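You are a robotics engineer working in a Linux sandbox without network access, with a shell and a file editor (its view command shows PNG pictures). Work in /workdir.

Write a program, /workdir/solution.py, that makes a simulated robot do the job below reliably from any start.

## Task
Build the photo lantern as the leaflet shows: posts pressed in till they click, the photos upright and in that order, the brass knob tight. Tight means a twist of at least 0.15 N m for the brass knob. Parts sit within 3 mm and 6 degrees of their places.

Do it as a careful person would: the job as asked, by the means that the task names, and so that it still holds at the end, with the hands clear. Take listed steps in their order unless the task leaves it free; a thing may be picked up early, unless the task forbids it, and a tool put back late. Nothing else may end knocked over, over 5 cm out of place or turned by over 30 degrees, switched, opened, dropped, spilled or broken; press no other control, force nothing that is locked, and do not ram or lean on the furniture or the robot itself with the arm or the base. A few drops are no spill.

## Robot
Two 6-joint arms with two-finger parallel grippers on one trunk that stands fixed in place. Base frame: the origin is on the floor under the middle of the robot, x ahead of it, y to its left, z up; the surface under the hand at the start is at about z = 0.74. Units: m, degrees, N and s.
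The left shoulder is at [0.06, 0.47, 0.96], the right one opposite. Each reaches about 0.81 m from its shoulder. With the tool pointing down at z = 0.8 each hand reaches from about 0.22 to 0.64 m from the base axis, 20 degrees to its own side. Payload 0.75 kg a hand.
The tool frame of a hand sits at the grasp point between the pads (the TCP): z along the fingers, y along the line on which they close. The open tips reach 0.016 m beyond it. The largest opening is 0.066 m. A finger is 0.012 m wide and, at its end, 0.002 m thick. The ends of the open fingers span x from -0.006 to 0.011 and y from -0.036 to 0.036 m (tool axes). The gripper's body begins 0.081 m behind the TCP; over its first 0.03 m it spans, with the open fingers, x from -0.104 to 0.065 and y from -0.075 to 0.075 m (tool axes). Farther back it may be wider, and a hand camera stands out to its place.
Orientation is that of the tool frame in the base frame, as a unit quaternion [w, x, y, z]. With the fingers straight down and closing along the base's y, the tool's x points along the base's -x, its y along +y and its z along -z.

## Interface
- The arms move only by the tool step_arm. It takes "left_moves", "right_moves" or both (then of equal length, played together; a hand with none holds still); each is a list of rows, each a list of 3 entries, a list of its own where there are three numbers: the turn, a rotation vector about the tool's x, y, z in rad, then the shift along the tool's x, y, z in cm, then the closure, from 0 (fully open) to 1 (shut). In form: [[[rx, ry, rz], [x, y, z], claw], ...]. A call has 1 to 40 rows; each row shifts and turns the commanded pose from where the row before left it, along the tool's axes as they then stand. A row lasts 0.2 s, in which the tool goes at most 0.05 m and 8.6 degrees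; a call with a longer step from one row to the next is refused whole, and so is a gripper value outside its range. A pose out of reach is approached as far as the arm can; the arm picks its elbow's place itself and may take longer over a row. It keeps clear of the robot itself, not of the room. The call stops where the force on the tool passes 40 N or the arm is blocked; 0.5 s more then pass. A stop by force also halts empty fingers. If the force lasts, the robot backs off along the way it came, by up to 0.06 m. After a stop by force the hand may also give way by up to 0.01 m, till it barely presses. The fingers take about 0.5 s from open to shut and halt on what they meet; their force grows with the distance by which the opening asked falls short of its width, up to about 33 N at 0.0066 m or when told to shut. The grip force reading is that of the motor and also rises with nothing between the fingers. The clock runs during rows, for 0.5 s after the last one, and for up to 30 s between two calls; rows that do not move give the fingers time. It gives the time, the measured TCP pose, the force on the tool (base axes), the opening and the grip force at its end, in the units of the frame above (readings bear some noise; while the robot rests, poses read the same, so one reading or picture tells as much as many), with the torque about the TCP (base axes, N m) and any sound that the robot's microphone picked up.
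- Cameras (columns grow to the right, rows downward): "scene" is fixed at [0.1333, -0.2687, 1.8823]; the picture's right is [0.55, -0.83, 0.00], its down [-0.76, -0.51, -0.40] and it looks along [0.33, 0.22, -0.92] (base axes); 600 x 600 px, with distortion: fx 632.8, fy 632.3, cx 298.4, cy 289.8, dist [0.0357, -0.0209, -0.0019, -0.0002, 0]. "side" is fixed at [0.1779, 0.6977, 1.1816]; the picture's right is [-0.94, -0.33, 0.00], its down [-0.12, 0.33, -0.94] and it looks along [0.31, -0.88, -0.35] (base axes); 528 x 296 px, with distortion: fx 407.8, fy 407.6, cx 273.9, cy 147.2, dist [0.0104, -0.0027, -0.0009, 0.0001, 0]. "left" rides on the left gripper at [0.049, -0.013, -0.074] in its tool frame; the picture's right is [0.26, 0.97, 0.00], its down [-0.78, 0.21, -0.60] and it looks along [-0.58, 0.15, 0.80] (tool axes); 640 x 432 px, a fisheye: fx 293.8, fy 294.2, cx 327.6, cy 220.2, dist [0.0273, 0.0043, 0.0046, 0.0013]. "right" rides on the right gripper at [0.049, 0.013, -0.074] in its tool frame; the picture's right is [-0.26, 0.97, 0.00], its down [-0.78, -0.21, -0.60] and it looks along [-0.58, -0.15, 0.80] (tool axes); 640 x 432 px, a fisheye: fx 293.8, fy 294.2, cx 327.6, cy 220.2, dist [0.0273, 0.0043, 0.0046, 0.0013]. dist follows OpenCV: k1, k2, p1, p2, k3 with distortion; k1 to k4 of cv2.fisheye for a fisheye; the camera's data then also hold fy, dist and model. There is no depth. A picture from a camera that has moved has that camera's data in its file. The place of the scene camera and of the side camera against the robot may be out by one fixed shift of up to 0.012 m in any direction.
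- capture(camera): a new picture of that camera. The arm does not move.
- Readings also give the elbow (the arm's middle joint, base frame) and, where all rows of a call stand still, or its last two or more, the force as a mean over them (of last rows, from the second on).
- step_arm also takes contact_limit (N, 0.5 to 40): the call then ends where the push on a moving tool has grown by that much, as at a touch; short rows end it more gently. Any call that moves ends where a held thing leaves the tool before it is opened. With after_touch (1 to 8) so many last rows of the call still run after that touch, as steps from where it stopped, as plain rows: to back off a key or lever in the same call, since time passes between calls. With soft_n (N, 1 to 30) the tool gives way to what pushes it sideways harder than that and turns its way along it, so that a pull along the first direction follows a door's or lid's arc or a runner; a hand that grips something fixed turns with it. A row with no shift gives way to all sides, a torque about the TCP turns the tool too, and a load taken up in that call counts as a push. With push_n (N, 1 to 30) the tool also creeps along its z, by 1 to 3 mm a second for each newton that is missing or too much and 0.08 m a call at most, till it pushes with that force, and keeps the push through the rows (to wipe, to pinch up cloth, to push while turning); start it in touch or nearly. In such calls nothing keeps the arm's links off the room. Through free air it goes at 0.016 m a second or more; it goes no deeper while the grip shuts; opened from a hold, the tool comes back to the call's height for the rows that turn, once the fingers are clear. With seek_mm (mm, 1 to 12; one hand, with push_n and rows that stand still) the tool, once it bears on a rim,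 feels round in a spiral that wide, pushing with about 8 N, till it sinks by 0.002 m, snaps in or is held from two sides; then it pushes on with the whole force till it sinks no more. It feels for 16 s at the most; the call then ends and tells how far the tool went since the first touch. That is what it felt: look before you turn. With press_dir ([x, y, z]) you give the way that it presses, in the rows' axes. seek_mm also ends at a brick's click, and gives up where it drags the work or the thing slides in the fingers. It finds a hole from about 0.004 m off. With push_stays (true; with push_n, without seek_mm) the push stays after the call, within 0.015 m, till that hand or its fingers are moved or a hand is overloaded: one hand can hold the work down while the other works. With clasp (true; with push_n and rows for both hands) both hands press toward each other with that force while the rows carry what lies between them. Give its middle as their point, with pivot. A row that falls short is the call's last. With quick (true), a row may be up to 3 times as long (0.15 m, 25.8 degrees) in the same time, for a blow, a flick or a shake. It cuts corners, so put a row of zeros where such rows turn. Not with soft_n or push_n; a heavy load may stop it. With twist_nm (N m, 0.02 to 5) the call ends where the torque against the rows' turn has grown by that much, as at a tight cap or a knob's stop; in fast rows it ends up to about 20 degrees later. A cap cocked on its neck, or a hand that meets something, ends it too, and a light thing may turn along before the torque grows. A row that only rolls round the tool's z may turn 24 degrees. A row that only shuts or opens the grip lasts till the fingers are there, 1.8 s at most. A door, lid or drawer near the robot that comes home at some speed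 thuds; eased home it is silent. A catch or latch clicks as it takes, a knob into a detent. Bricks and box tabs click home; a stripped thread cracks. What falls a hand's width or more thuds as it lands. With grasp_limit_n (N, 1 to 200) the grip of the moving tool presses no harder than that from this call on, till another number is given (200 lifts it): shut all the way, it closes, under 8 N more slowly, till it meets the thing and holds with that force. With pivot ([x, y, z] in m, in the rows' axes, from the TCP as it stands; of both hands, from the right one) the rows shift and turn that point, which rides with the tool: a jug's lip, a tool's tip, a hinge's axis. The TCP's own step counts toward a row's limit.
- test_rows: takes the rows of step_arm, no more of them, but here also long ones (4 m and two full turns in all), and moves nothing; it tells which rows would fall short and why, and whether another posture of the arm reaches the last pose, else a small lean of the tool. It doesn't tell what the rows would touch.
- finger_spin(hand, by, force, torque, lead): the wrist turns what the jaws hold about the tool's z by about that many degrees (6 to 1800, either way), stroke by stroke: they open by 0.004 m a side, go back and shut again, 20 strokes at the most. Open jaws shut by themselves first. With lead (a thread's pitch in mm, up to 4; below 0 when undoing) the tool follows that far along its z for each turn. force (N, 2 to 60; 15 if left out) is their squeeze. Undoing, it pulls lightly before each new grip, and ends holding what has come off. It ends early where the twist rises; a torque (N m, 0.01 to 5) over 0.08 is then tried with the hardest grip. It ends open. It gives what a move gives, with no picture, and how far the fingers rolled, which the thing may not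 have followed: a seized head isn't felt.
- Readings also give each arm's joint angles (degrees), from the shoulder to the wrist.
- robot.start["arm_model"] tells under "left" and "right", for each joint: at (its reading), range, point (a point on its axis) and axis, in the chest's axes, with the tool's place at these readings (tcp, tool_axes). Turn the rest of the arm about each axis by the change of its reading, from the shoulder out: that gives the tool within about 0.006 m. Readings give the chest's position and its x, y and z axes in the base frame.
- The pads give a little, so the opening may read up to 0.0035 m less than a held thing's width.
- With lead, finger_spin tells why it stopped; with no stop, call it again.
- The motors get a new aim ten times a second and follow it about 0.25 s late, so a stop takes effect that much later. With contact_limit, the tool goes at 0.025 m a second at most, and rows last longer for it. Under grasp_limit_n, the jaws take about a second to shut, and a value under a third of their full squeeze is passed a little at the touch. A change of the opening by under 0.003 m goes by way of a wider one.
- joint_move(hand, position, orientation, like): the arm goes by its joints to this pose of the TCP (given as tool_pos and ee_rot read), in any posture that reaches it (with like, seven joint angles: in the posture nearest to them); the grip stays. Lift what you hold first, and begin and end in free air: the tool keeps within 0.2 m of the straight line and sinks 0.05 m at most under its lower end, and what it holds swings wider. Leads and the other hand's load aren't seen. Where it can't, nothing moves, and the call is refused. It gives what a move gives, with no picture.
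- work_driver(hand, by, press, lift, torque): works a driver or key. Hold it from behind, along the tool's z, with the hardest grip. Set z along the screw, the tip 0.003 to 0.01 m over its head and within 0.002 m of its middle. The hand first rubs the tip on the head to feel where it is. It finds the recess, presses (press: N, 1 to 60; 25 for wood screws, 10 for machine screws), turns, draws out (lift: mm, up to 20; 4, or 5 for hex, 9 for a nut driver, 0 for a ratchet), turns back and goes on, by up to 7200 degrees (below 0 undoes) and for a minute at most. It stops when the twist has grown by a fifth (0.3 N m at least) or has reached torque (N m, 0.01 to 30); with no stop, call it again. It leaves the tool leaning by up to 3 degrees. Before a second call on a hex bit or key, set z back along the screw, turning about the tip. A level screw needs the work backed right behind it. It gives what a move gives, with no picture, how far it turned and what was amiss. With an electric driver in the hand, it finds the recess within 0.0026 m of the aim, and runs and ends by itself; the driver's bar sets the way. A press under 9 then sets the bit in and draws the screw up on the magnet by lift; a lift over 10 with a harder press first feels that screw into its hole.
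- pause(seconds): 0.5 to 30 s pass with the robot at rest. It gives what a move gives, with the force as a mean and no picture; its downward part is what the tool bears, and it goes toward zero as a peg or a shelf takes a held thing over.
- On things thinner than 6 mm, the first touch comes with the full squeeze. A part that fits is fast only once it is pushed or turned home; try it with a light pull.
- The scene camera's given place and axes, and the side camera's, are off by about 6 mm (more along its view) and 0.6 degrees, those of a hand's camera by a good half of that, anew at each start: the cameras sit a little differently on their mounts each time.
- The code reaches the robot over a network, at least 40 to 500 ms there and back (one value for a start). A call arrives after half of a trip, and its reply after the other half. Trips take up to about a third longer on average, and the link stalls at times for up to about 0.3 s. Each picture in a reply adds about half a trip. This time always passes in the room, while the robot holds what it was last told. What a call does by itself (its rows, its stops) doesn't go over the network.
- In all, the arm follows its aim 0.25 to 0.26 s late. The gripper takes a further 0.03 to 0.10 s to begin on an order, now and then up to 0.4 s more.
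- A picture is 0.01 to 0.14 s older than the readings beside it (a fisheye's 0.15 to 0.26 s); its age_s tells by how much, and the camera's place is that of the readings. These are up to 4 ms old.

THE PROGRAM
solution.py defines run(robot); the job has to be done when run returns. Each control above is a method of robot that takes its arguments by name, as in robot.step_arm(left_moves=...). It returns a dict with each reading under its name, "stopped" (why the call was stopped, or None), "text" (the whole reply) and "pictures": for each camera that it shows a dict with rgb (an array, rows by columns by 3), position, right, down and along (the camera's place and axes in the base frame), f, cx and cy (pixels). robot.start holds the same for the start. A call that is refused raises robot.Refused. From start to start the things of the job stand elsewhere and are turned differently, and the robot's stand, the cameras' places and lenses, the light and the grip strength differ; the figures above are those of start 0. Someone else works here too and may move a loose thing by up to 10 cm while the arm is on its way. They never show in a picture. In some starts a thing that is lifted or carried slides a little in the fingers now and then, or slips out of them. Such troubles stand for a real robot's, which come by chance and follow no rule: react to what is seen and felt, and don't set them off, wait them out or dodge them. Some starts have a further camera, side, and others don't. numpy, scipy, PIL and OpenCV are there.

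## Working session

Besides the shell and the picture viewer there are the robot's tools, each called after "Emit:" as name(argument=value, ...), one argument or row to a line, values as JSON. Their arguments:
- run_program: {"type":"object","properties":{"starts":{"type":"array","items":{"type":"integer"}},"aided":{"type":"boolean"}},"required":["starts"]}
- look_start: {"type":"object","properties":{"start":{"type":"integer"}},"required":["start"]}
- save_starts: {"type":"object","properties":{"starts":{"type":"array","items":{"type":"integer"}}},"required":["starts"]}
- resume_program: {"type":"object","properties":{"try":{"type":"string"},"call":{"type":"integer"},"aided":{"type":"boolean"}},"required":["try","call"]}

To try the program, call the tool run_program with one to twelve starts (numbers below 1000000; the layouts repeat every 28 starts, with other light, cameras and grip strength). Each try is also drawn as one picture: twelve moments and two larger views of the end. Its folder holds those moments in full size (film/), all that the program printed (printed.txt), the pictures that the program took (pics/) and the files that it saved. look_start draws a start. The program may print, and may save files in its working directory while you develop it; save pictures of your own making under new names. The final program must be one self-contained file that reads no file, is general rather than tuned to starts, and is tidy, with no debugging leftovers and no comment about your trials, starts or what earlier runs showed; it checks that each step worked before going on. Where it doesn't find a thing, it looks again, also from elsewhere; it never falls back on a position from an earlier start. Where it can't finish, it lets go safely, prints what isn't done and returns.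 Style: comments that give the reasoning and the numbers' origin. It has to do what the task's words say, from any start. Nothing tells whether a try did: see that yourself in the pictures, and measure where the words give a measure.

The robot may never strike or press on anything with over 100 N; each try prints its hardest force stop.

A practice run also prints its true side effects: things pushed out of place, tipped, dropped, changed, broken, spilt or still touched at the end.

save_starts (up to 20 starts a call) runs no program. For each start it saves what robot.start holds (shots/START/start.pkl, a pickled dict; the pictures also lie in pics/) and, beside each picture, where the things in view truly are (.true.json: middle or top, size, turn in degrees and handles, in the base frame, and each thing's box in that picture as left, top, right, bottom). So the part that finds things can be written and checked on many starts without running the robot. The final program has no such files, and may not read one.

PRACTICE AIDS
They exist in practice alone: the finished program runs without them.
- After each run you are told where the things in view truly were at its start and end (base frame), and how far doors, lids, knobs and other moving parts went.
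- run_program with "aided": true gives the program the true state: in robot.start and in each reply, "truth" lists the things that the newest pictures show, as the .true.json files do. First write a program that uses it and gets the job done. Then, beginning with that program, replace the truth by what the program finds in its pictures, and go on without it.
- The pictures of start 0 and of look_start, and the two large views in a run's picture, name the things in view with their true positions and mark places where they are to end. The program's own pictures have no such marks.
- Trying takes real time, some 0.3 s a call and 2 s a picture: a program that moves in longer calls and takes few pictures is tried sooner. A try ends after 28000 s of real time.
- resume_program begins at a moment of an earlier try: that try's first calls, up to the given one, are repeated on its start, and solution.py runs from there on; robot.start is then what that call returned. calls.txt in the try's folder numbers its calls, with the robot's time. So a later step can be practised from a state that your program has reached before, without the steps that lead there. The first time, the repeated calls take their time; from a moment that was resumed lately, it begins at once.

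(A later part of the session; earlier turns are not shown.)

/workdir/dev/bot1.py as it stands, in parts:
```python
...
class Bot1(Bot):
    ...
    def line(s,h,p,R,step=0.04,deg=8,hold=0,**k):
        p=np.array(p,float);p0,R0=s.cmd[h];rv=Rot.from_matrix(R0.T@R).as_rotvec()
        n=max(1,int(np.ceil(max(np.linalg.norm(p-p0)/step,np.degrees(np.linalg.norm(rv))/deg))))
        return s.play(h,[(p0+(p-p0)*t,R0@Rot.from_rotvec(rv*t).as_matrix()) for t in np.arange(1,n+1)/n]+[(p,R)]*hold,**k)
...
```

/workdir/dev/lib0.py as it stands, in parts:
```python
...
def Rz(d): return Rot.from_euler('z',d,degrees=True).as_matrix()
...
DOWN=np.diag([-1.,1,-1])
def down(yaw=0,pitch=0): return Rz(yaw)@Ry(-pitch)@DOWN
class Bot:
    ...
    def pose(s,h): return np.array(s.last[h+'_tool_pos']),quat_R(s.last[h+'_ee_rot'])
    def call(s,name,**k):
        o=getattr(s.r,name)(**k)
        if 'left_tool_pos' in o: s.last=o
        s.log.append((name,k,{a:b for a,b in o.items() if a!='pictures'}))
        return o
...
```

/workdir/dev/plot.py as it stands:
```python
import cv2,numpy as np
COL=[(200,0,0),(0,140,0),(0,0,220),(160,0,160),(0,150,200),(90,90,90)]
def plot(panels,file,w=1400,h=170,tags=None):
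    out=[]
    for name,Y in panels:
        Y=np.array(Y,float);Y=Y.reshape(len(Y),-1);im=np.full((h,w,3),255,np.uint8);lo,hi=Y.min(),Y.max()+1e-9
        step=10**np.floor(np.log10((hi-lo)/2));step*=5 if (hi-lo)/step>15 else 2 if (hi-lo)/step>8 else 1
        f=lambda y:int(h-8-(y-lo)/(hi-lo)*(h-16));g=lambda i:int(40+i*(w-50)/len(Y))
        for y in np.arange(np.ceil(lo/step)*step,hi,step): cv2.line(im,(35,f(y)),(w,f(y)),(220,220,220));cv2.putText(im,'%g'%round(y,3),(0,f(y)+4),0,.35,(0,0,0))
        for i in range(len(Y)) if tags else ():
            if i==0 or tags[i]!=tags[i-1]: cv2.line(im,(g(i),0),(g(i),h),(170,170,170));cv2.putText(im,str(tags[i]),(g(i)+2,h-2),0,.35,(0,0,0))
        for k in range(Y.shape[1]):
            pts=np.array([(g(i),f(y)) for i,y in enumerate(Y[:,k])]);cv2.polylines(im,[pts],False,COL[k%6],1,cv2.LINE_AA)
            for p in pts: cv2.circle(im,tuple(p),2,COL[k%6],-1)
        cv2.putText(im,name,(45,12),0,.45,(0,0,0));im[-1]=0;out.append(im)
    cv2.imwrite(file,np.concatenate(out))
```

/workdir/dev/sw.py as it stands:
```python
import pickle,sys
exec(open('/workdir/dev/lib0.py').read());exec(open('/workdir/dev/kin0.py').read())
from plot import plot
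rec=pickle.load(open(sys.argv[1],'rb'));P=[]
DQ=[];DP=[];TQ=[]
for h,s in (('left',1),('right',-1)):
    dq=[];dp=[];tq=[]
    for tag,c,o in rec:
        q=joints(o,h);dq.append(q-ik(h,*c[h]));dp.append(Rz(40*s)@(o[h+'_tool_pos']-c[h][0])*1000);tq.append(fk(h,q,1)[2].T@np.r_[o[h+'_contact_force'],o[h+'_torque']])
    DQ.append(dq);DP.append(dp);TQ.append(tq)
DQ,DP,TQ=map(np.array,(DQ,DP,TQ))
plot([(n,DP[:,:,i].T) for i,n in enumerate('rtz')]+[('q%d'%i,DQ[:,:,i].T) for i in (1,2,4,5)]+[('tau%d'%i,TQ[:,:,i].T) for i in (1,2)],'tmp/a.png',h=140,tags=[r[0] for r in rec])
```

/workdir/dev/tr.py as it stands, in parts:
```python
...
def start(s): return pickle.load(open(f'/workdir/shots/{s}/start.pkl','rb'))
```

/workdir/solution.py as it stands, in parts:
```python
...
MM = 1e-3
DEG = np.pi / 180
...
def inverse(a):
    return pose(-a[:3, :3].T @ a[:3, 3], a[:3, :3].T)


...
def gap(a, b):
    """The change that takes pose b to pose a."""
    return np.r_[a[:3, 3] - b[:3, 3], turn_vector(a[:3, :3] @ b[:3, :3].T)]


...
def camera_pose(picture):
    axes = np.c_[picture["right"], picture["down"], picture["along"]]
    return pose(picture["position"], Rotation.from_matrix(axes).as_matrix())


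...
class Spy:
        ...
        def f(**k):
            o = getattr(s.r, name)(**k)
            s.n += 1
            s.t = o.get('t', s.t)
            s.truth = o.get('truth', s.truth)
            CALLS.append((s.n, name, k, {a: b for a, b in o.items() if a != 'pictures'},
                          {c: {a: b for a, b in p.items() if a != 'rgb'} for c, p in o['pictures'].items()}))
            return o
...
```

```bash
cd /workdir && cat dev/lib0.py dev/kin0.py dev/bot1.py > solution.py && cat >> solution.py <<'E'
def run(robot):
    b=Bot1(robot);t0=time.time();rec=[]
    H=('left','right')
    def both(tag,f,rows):
        k={}
        for h in H:
            k[h+'_moves']=[]
            for i in range(rows):
                p,R=f(h);p0,R0=b.cmd[h]
                k[h+'_moves']+=[[list(Rot.from_matrix(R0.T@R).as_rotvec()),list(R0.T@(p-p0)*100),.8]];b.cmd[h]=(p,R)
        o=b.call('step_arm',**k)
        rec.append((tag,dict(b.cmd),{a:c for a,c in o.items() if a not in('pictures','truth','text')}))
    try:
        for h,s in zip(H,(1,-1)):
            b.call('joint_move',hand=h,position=[0.30,0.40*s,1.02],orientation=[0,0,1,0]);b.cmd[h]=(np.array([0.30,0.40*s,1.02]),DOWN);b.claw[h]=.8
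            b.line(h,[.47,.14*s,.98],down(-40*s,20),hold=2)
        T={h:Rz(-40*s)@[0,1,0] for h,s in zip(H,(1,-1))}
        def sweep(mm,rows,n):
            for i in range(n): both('t%gx%d'%(mm,rows),lambda h:(b.cmd[h][0]+T[h]*mm/1000,b.cmd[h][1]),rows)
        def roll(d,rows,n):
            for i in range(n): both('r%gx%d'%(d,rows),lambda h:(b.cmd[h][0],b.cmd[h][1]@Rz(d)),rows)
        sweep(2,1,3);sweep(.09,6,8);sweep(.14,3,8);sweep(.19,2,8);sweep(.28,2,8);sweep(.45,1,8)
        roll(1,1,3);roll(.005,8,6);roll(.02,4,8);roll(.05,3,8);roll(.1,2,8);roll(.2,1,8)
        print('real',time.time()-t0)
    finally: pickle.dump(rec,open('rec.pkl','wb'))
E
cat > dev/t3.py <<'E'
from sol import *
log,shots=pickle.load(open('runs/005_start35/rec.pkl','rb'));d=tr.start(35)
toolof=lambda o,h:pose(o[h+'_tool_pos'],Rotation.from_quat(np.roll(o[h+'_ee_rot'],-1)).as_matrix())
M=inverse(toolof(d,'right'))@camera_pose(d['pictures']['right'])
for c,p,o,t in shots:
    if c=='right': print(gap(inverse(toolof(o,c))@camera_pose(p),M)/([MM]*3+[DEG]*3),np.round(o['right_joint angles']))
E
OMP_NUM_THREADS=1 python3 dev/t3.py
```

```text
[-0.53  0.85 -0.17 -0.02 -0.04  0.07] [33. 11.  0. 92. -0. 78. 33.]
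[-0.8   0.08 -0.16  0.01  0.08  0.07] [46. 35.  0. 60. -0. 86.  6.]
[-0.39 -0.02  0.07 -0.01  0.13 -0.04] [ 52.  65.   0.  13.  -0. 103. -36.]
[-0.31  0.29 -0.21 -0.02 -0.02 -0.05] [54. 56.  0. 40. -0. 86.  5.]
[ 0.15 -0.29 -0.01 -0.05 -0.12 -0.08] [54. 54.  0. 52. -0. 75.  5.]
[-0.78  1.04 -1.6  -0.28 -0.32 -0.03] [53. 53.  0. 52.  0. 76. 49.]
[-0.78 -0.2   0.    0.28 -0.02 -0.16] [ 53.  52.   0.  52.  -0.  76. -42.]
[-0.26 -0.2  -0.61 -0.02  0.02  0.1 ] [ 51.  42.   0.  60.  -0.  78. -43.]
[-0.21  0.24  0.02  0.09  0.05 -0.03] [ 46.  22.   0. 102.  -0.  56.  -3.]
[-0.94  0.25  0.51  0.08 -0.07 -0.02] [ 28.   8.   0. 128.   0.  44.  28.]
[-0.11  0.62 -0.02 -0.14 -0.01 -0.08] [ 28.   9.   0. 128.   0.  44.  98.]
[-0.98  0.32 -0.57 -0.06 -0.05 -0.12] [ 43.   7.   0. 123.  -0.  51.  42.]
[ 0.03  0.05  0.8   0.02  0.08 -0.01] [ 52.  18.   0. 122.   0.  40.  12.]
[-0.75  0.19 -0.3  -0.01  0.08  0.06] [ 42.   6.   0. 124.   0.  51.  43.]
[-1.11  0.28  0.35  0.01 -0.05  0.01] [11. 25.  0. 96.  0. 59. 12.]
[-0.62  0.5   0.14 -0.07 -0.11 -0.01] [ 13.  28.   0. 108.  -4.  35.  15.]
[-0.61  0.29 -0.8   0.    0.04 -0.08] [21. 26.  0. 80.  0. 74. 22.]
[-0.82  0.41  0.03 -0.    0.05 -0.01] [26. 43.  0. 54. -0. 83. 26.]
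[-0.65 -0.26 -0.26 -0.08  0.07 -0.11] [ 29.  47.   0.  46.  -0.  87. -31.]
[-0.44  0.64 -0.62 -0.12 -0.07  0.02] [28. 46.  0. 46.  0. 87. 69.]
[-0.43 -0.14 -0.62 -0.24 -0.2  -0.25] [ 47.  32.   0.  74. -27.  56.  59.]
[-0.64  0.2   0.1  -0.    0.    0.07] [ 47.  31.   0.  75. -27.  55.  59.]
[-0.59 -0.02  0.15 -0.02 -0.03  0.06] [ 47.  31.   0.  75. -26.  55.  58.]
[-0.59 -0.02  0.09 -0.01  0.03  0.05] [ 47.  31.   0.  75. -27.  55.  58.]
[-0.63  0.38  0.23  0.04 -0.02  0.02] [ 47.  31.   0.  75. -27.  55.  58.]
[-1.03  0.41  0.   -0.   -0.01  0.02] [ 46.  39.   0.  78. -30.  46.  64.]
[-0.73  0.5   0.12  0.02  0.02  0.04] [ 42.  47.   0.  66. -27.  48.  57.]
[-0.71  0.07  0.05 -0.01  0.03  0.08] [ 42.  47.   0.  66. -28.  48.  57.]
[-0.96  0.02  0.03 -0.07  0.07 -0.02] [ 42.  42.   0.  62. -24.  56.  52.]
[-0.38  0.46  0.21  0.02  0.02  0.07] [48. 31.  0. 82. -2. 38.  5.]
[-0.6   0.31  0.24 -0.05 -0.03 -0.01] [48. 30.  0. 82. -2. 38.  4.]
[-0.33  0.3   0.21  0.01  0.06 -0.  ] [48. 30.  0. 82. -2. 38.  4.]
[-0.57  0.3   0.35  0.01  0.04  0.02] [48. 30.  0. 82. -2. 38.  4.]
[-0.7   0.04  0.13 -0.03  0.09  0.04] [48. 30.  0. 82. -2. 38.  4.]
```

Emit:
run_program(
  starts=[7],
  aided=true,
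)

```text
start 7: the program ran to its end; ended at 132 s after 88 calls; force stops 0; side effects: none; picture: runs/009_start7/film.png
truly, at the start (base frame, m): weighted lantern base middle [0.41, 0.006, 0.764], turned -175.0 degrees; flameless votive middle [0.362, -0.152, 0.782], turned -175.0 degrees; spring photo middle [0.442, 0.165, 0.799], turned -90.0 degrees; summer photo middle [0.557, 0.29, 0.799], turned -90.0 degrees; autumn photo middle [0.442, 0.29, 0.799], turned -90.0 degrees; winter photo middle [0.557, 0.165, 0.799], turned -90.0 degrees; roof deck middle [0.339, 0.253, 0.78], turned -151.0 degrees; pitched roof middle [0.349, -0.313, 0.766], turned -112.0 degrees; roof cowl middle [0.279, -0.188, 0.755], turned -28.0 degrees; grooved post middle [0.555, -0.11, 0.812], turned -90.0 degrees; grooved post middle [0.555, -0.17, 0.812], turned -90.0 degrees; grooved post middle [0.555, -0.23, 0.812], turned -90.0 degrees; grooved post middle [0.555, -0.29, 0.812], turned -90.0 degrees; brass knob middle [0.51, -0.38, 0.75], turned -132.0 degrees; lantern project board middle [0.42, 0.015, 0.751], turned -90.0 degrees
truly, at the end (base frame, m): weighted lantern base middle [0.41, 0.006, 0.764], turned -175.0 degrees; flameless votive middle [0.362, -0.152, 0.782], turned -175.0 degrees; spring photo middle [0.442, 0.165, 0.799], turned -90.0 degrees; summer photo middle [0.557, 0.29, 0.799], turned -90.0 degrees; autumn photo middle [0.442, 0.29, 0.799], turned -90.0 degrees; winter photo middle [0.557, 0.165, 0.799], turned -90.0 degrees; roof deck middle [0.339, 0.253, 0.78], turned -151.0 degrees; pitched roof middle [0.349, -0.313, 0.766], turned -112.0 degrees; roof cowl middle [0.279, -0.188, 0.755], turned -28.0 degrees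; grooved post middle [0.555, -0.11, 0.812], turned -90.0 degrees; grooved post middle [0.555, -0.17, 0.812], turned -90.0 degrees; grooved post middle [0.555, -0.23, 0.812], turned -90.0 degrees; grooved post middle [0.555, -0.29, 0.812], turned -90.0 degrees; brass knob middle [0.51, -0.38, 0.75], turned -132.0 degrees; lantern project board middle [0.42, 0.015, 0.751], turned -90.0 degrees; lantern leaflet middle [0.727, 0.131, 0.873], turned -93.0 degrees
real 129.29371690750122
```

```bash
cd /workdir && sed -i "s/^plot(.*/plot([('t',DP[:,:,1].T),('q5',DQ[:,:,5].T)],'tmp\/a.png',h=250,tags=[r[0] for r in rec])/" dev/sw.py && python3 dev/sw.py runs/009_start7/rec.pkl
```

```text
(no output)
```

View /workdir/tmp/a.png

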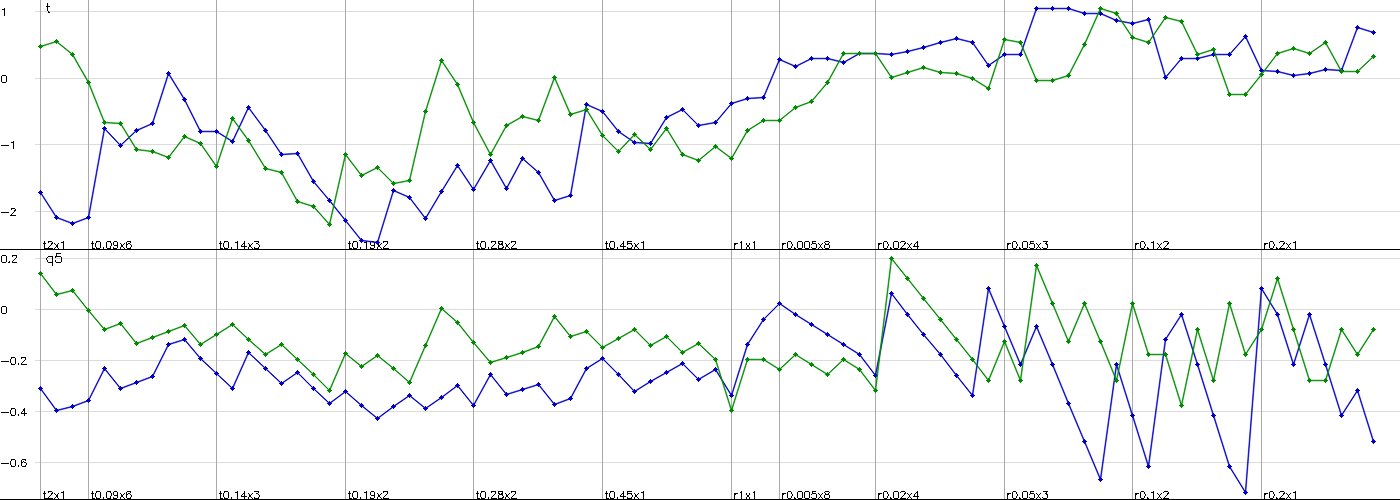

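```bash
cd /workdir && ls && wc -l src/* dev/*.py && cat build.py && cat src/10_geometry.py src/20_shape.py src/30_parts.py
```

```text
build.py
dev
pics
runs
shots
solution.py
src
start0
tmp
   86 src/10_geometry.py
  144 src/20_shape.py
  178 src/30_parts.py
   52 src/35_kit.py
  279 src/40_vision.py
  249 src/50_arm.py
  136 src/60_bench.py
   99 src/80_steps.py
   18 dev/an1.py
   49 dev/ba.py
   36 dev/bot1.py
   36 dev/calf.py
   18 dev/cam0.py
    5 dev/dry.py
   17 dev/errm.py
   91 dev/hook.py
   22 dev/kin0.py
   59 dev/l0.py
   37 dev/lib0.py
   38 dev/loc.py
   23 dev/mont.py
   64 dev/parts_p.py
   16 dev/plot.py
   40 dev/sol.py
   12 dev/sw.py
   17 dev/t1.py
    7 dev/t2.py
    6 dev/t3.py
   10 dev/tr.py
   16 dev/v0.py
 1860 total
import glob,sys
s=''.join(open(f).read() for f in sorted(glob.glob('/workdir/src/*.py')))
mode=sys.argv[1] if len(sys.argv)>1 else 'final'
if mode!='final':
    s+='\n\nAIDED = %s\n'%(mode=='aided')+open('/workdir/dev/hook.py').read()+''.join(open(f).read() for f in sys.argv[2:])
open('/workdir/solution.py','w').write(s)
print(len(s.split('\n')),'lines')
import functools
import itertools

import cv2
import numpy as np
from scipy.spatial import ConvexHull, cKDTree
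from scipy.spatial.transform import Rotation

MM = 1e-3
DEG = np.pi / 180
X, Y, Z = np.eye(3)


# ---------------------------------------------------------------------------
# Rigid motions. Poses are 4 x 4 matrices; a small change of a pose is six
# numbers: a shift and a turn about the pose's own origin, in the outer axes.
# ---------------------------------------------------------------------------

def turn(vector):
    """The rotation matrix of a rotation vector."""
    return cv2.Rodrigues(np.asarray(vector, float))[0]


def turn_vector(matrix):
    return Rotation.from_matrix(matrix).as_rotvec()


def pose(place=(0, 0, 0), axes=np.eye(3)):
    out = np.eye(4)
    out[:3, :3], out[:3, 3] = axes, place
    return out


def upright(x, y, z, yaw=0.0):
    return pose((x, y, z), turn(yaw * Z))


def inverse(a):
    return pose(-a[:3, :3].T @ a[:3, 3], a[:3, :3].T)


def carry(a, points):
    return points @ a[:3, :3].T + a[:3, 3]


def nudged(a, change):
    return pose(a[:3, 3] + change[:3], turn(change[3:]) @ a[:3, :3])


def shifted(a, shift):
    return pose(a[:3, 3] + shift, a[:3, :3])


def gap(a, b):
    """The change that takes pose b to pose a."""
    return np.r_[a[:3, 3] - b[:3, 3], turn_vector(a[:3, :3] @ b[:3, :3].T)]


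def yaw_of(a):
    return np.arctan2(a[1, 0] - a[0, 1], a[0, 0] + a[1, 1])


def tilt_of(a):
    return np.arccos(np.clip(a[2, 2], -1, 1))


def wrap(angle, period=2 * np.pi):
    return (angle + period / 2) % period - period / 2


def norm(v):
    return np.linalg.norm(v, axis=-1)


def spread(mm, degrees):
    """A pose covariance from standard deviations (one number, or one an axis)."""
    return np.diag(np.r_[np.ones(3) * mm * MM, np.ones(3) * degrees * DEG] ** 2)


def both(axes):
    """Turns the shift and the turn of a change into other axes."""
    return np.kron(np.eye(2), axes)


def turned_cov(cov, axes):
    return both(axes) @ cov @ both(axes).T


# ---------------------------------------------------------------------------
# Shapes: the edges that a thing shows in a picture, and convex solids that
# hide edges and that the hands have to keep clear of. Built in millimetres.
# ---------------------------------------------------------------------------

STEP, LINE, HOLE = 0, 1, 2  # any change of colour; a pale printed line; a rim that is dark inside


class Solid:
    def __init__(self, corners):
        self.corners = np.asarray(corners, float)
        hull = ConvexHull(self.corners)
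        self.planes = np.unique(hull.equations.round(6), axis=0)
        self.middle = (self.corners.min(0) + self.corners.max(0)) / 2
        self.radius = norm(self.corners - self.middle).max()
        ends = self.corners[np.c_[hull.simplices.ravel(), np.roll(hull.simplices, 1, 1).ravel()]]
        self.skin = np.concatenate([np.linspace(a, b, int(norm(b - a) / (8 * MM)) + 2) for a, b in ends])

    def hides(self, eye, points, margin):
        """Which of the lines of sight from eye to points pass through the solid, grown by margin."""
        outside = self.planes[:, :3] @ eye + self.planes[:, 3] - margin
        rate = (points - eye) @ self.planes[:, :3].T + 1e-12
        cross = -outside / rate
        enter = np.where(rate < 0, cross, 0).max(1)
        leave = np.where(rate > 0, cross, 1).min(1)
        return np.maximum(enter, 0) < np.minimum(leave, 1)

    def clearance(self, points):
        """Distance to the farthest face plane: never more than the true distance."""
        return (points @ self.planes[:, :3].T + self.planes[:, 3]).max(-1)


def square(half, z, x=0.0, y=0.0, half_y=None):
    a, b = half, half if half_y is None else half_y
    return [(x - a, y - b, z), (x + a, y - b, z), (x + a, y + b, z), (x - a, y + b, z)]


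def ring(radius, z, x=0.0, y=0.0, sides=24):
    a = np.arange(sides) * 2 * np.pi / sides
    return list(np.c_[x + radius * np.cos(a), y + radius * np.sin(a), np.full(sides, z)])


class Shape:
    def __init__(self):
        # A row of edges: point (3), direction (3), length stood for, kind, number of the edge.
        self.edges = np.zeros((0, 9))
        self.cones = []
        self.solids = []

    def _edge(self, points, directions, length, kind):
        number = self.edges[-1, 8] + 1 if len(self.edges) else 0
        rest = np.tile([length * MM, kind, number], (len(points), 1))
        self.edges = np.r_[self.edges, np.c_[points * MM, directions, rest]]

    def line(self, a, b, kind=STEP, pitch=1.0):
        a, b = np.array(a, float), np.array(b, float)
        length = norm(b - a)
        n = max(2, round(length / pitch))
        share = (np.arange(n)[:, None] + 0.5) / n
        self._edge(a + share * (b - a), np.tile((b - a) / length, (n, 1)), length / n, kind)

    def loop(self, corners, kind=STEP, pitch=1.0):
        for a, b in zip(corners, corners[1:] + corners[:1]):
            self.line(a, b, kind, pitch)

    def circle(self, radius, z, x=0.0, y=0.0, kind=STEP):
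        n = max(16, round(2 * np.pi * radius))
        points = np.array(ring(radius, z, x, y, n))
        self._edge(points, np.cross(Z, points - (x, y, z)) / radius, 2 * np.pi * radius / n, kind)

    def solid(self, corners):
        self.solids.append(Solid(np.array(corners) * MM))

    def block(self, foot, top, pitch=1.0):
        """A solid between two outlines, with all its edges."""
        self.loop(foot, pitch=pitch)
        self.loop(top, pitch=pitch)
        for a, b in zip(foot, top):
            self.line(a, b, pitch=pitch)
        self.solid(foot + top)

    def cone(self, r0, z0, r1, z1):
        """A round piece on the z axis. Its outline depends on where it is seen from."""
        self.cones.append(np.array([r0, z0, r1, z1]) * MM)
        self.solid(ring(r0, z0) + ring(r1, z1))

    def skin(self):
        """Points all over the solids, thinned out to one in 4 mm; corners come first."""
        points = np.concatenate([s.corners for s in self.solids] + [s.skin for s in self.solids])
        return points[np.unique(np.floor(points / (4 * MM)), axis=0, return_index=True)[1]]

    def box(self):
        return self.skin.min(0), self.skin.max(0)

    def clearance(self, points, enough):
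        points = points[((points > self.box[0] - enough) & (points < self.box[1] + enough)).all(1)]
        return min(s.clearance(points).min(initial=enough) for s in self.solids) if len(points) else enough

    def seen_from(self, eye):
        """All edge rows, with the outlines of the round pieces for this eye."""
        rows = [self.edges]
        x, y, z = eye
        for r0, z0, r1, z1 in self.cones:
            ratio = (r0 + (r1 - r0) * (z - z0) / (z1 - z0)) / (np.hypot(x, y) + 1e-9)
            for side in (-1, 1) if abs(ratio) < 1 else ():
                angle = np.arctan2(y, x) + side * np.arccos(ratio)
                out = np.array([np.cos(angle), np.sin(angle), 0])
                a, b = r0 * out + z0 * Z, r1 * out + z1 * Z
                n = max(1, round(norm(b - a) / MM))
                rest = np.r_[(b - a) / norm(b - a), norm(b - a) / n, STEP, 5000 + side]
                rows.append(np.c_[a + (np.arange(n)[:, None] + 0.5) / n * (b - a), np.tile(rest, (n, 1))])
        return np.concatenate(rows)


class Thing:
    """A shape at a pose, with the covariance of that pose."""

    def __init__(self, name, shape, at, cov=None, margin=-0.3 * MM):
        self.name, self.shape, self.pose, self.cov = name, shape, at, cov
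        self.margin = margin  # below zero, so that a solid doesn't hide the edges on its own skin

    @property
    def middle(self):
        return carry(self.pose, sum(self.shape.box) / 2)

    @property
    def radius(self):
        return norm(self.shape.box[1] - self.shape.box[0]) / 2

    def at(self, other_pose, margin=None):
        """A stand-in for this thing at another pose."""
        return Thing(self.name, self.shape, other_pose, self.cov, self.margin if margin is None else margin)

    def distance(self, other, enough):
        """How far the two are apart (below zero if they overlap), counted up to enough."""
        if norm(self.middle - other.middle) > self.radius + other.radius + enough:
            return enough
        between = inverse(other.pose) @ self.pose
        return min(other.shape.clearance(carry(between, self.shape.skin), enough),
                   self.shape.clearance(carry(inverse(between), other.shape.skin), enough))


# ---------------------------------------------------------------------------
# The kit and the hand. Sizes are in millimetres, measured in close-up pictures.
# A part's origin lies under its middle, on the face that it rests on when built in.
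# ---------------------------------------------------------------------------

TABLE_Z = 0.74                  # m, as the task says
BOARD_Z = TABLE_Z + 9 * MM      # the top of the project board
BOARD_HALF = (174.3, 349.5)
RACK_PLACES = [(135, y, 13.8) for y in (-125, -185, -245, -305)]
STAND_PLACES = [(x, y, 0) for x in (25.2, 140.2) for y in (150, 275)]

CORNER = 45         # from the lantern's axis to a post's, along either side
BASE_TOP = 30
RECESS_FLOOR = 25
TENON = 13          # a post's square foot
POST_TOP = 102
PEG_TOP = 111
DECK_TOP = 10
BLOCK_TOP = 43
STUD_TOP = 62
ROOF_TOP = 34
COWL_TOP = 12


def board_shape():
    shape = Shape()
    shape.loop(square(BOARD_HALF[0], 0, half_y=BOARD_HALF[1]), pitch=2)
    for x in range(-150, 151, 50):
        shape.line((x, -325, 0), (x, 325, 0), LINE, 2)
    for y in range(-325, 326, 50):
        shape.line((-150, y, 0), (150, y, 0), LINE, 2)
    shape.block(square(16, 0, 135, -215, 110), square(16, 13.7, 135, -215, 110))
    for x, y, _ in STAND_PLACES:
        shape.block(square(11, 0, x, y, 46), square(11, 13.7, x, y, 46))
    return shape


def leaflet_shape():
    """A card folded like a tent."""
    shape = Shape()
    front = [(-96, -210, 0), (-96, 210, 0), (0, 210, 265), (0, -210, 265)]
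    shape.loop(front, pitch=3)
    shape.solid(front + [(96, -210, 0), (96, 210, 0)])
    return shape


def base_shape():
    shape = Shape()
    shape.block(square(60, 0), square(60, BASE_TOP))
    for x, y, _ in square(CORNER, 0):
        shape.loop(square(6, BASE_TOP, x, y), HOLE)
    shape.circle(21, BASE_TOP)
    return shape


def post_shape():
    shape = Shape()
    half, groove, core = 9.9, 2.7, 5.4
    outline = []
    for quarter in range(4):
        axes = turn(quarter * 90 * DEG * Z)
        outline += [axes @ (x, y, 0) for x, y in
                    ((half, -groove), (core, -groove), (core, groove), (half, groove), (half, half))]
        shape.solid([axes @ corner for corner in itertools.product((groove, half), (groove, half), (0, POST_TOP))])
        for foot in (outline[-5], outline[-2], outline[-1]):
            shape.line(foot, foot + POST_TOP * Z)
    shape.solid(square(core, 0) + square(core, POST_TOP))
    shape.loop(outline)
    shape.loop([corner + POST_TOP * Z for corner in outline])
    shape.cone(3, POST_TOP, 3, 108)
    shape.cone(3, 108, 1.9, PEG_TOP)
    shape.circle(1.9, PEG_TOP)
    shape.block(square(5.6, 0.3 - TENON), square(5.6, 0))
    return shape


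def photo_shape():
    shape = Shape()
    shape.block(square(2, 0, half_y=39), square(2, 100, half_y=39))
    for x in (-2, 2):  # the picture is printed on both faces
        shape.loop([(x, -26.4, 12.4), (x, 26.4, 12.4), (x, 26.4, 87.6), (x, -26.4, 87.6)])
    return shape


def votive_shape():
    shape = Shape()
    shape.cone(19.9, 0, 19.9, 47.5)
    shape.circle(19.9, 0)
    shape.circle(19.9, 47.5)
    shape.cone(2, 47, 3.8, 53)
    shape.cone(3.8, 53, 0.8, 66)
    return shape


def deck_shape():
    shape = Shape()
    shape.block(square(60, 0), square(60, DECK_TOP - 0.3))
    for x, y, _ in square(CORNER, 0):
        shape.circle(3.5, DECK_TOP - 0.3, x, y, HOLE)
    shape.block(square(10, DECK_TOP), square(10, 41))
    shape.solid(square(10, 41) + square(8.7, BLOCK_TOP))
    shape.loop(square(8.7, BLOCK_TOP))
    shape.cone(2.9, BLOCK_TOP, 2.9, STUD_TOP)
    shape.circle(2.9, STUD_TOP)
    return shape


def roof_shape():
    shape = Shape()
    shape.block(square(52, 0), square(52, 3))
    shape.block(square(19, 22), square(19, ROOF_TOP))
    for a, b in zip(square(52, 3), square(19, 22)):
        shape.line(a, b)
    shape.solid(square(52, 3) + square(19, 22))
    shape.loop(square(10.6, ROOF_TOP), HOLE)
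    return shape


def cowl_shape():
    shape = Shape()
    shape.cone(25.9, 0, 25.9, 7.9)
    shape.cone(25.9, 7.9, 3.3, COWL_TOP)
    shape.circle(25.9, 0)
    shape.circle(25.9, 7.9)
    shape.circle(3.3, COWL_TOP, kind=HOLE)
    return shape


def knob_shape():
    shape = Shape()
    shape.cone(12.5, 0, 12.5, 14.7)
    shape.cone(12.5, 14.7, 9, 18)
    shape.cone(9, 18, 3, 21)
    shape.circle(12.5, 0)
    shape.circle(12.5, 14.7)
    return shape


def finger_shape(side):
    """In the tool's axes, with y counted from the finger's tip outward."""
    def points(*rows):
        return [(x, side * y, z) for x, y, z in rows]

    shape = Shape()
    near, far, back = (9, 0, 16), (-1, 0, 16), (9, 1.5, 16)
    near_root, far_root, back_root = (19.2, 6.1, -38.5), (-25.2, 6.5, -53), (19.6, 24.4, -37)
    window = (3.7, 1.6, 1.9), (-16, 6.8, -55)
    for edge in ((near, far), (near, near_root), (far, far_root), (back, back_root), window):
        shape.line(*points(*edge))
    shape.solid(points(near, far, back, (-1, 1.5, 16), near_root, far_root, back_root, (-25.2, 26, -53),
                       (-22, 8, -60), (20, 8, -60), (20, 28, -60)))
    knuckle = ((20, -38), (26, -42), (28.5, -47), (27.5, -53), (21, -59))
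    shape.solid(points(*[(x, y, z) for x, z in knuckle for y in (7, 13 - z / 4)]))
    shape.solid(points(*itertools.product((-34, 21), (7.5, 28), (-54, -85))))
    return shape


def palm_shape():
    """The gripper's body, its camera, the bracket opposite and the wrist, within the task's bounds."""
    shape = Shape()
    shape.solid(square(32, -81, half_y=75) + square(32, -111, half_y=75))
    shape.solid(square(17, -66, 49, 0, 28) + square(17, -104, 49, 0, 28))
    shape.solid(square(36, -88, -68, 0, 28) + square(36, -150, -68, 0, 28))
    shape.solid(ring(42, -111, sides=8) + ring(42, -240, sides=8))
    return shape


def link_shape():
    """The upper arm or the forearm, along z."""
    shape = Shape()
    shape.solid(ring(48, -40, sides=6) + ring(48, 330, sides=6))
    return shape


FINGERS = {side: finger_shape(side) for side in (-1, 1)}
PALM, LINK = palm_shape(), link_shape()
```

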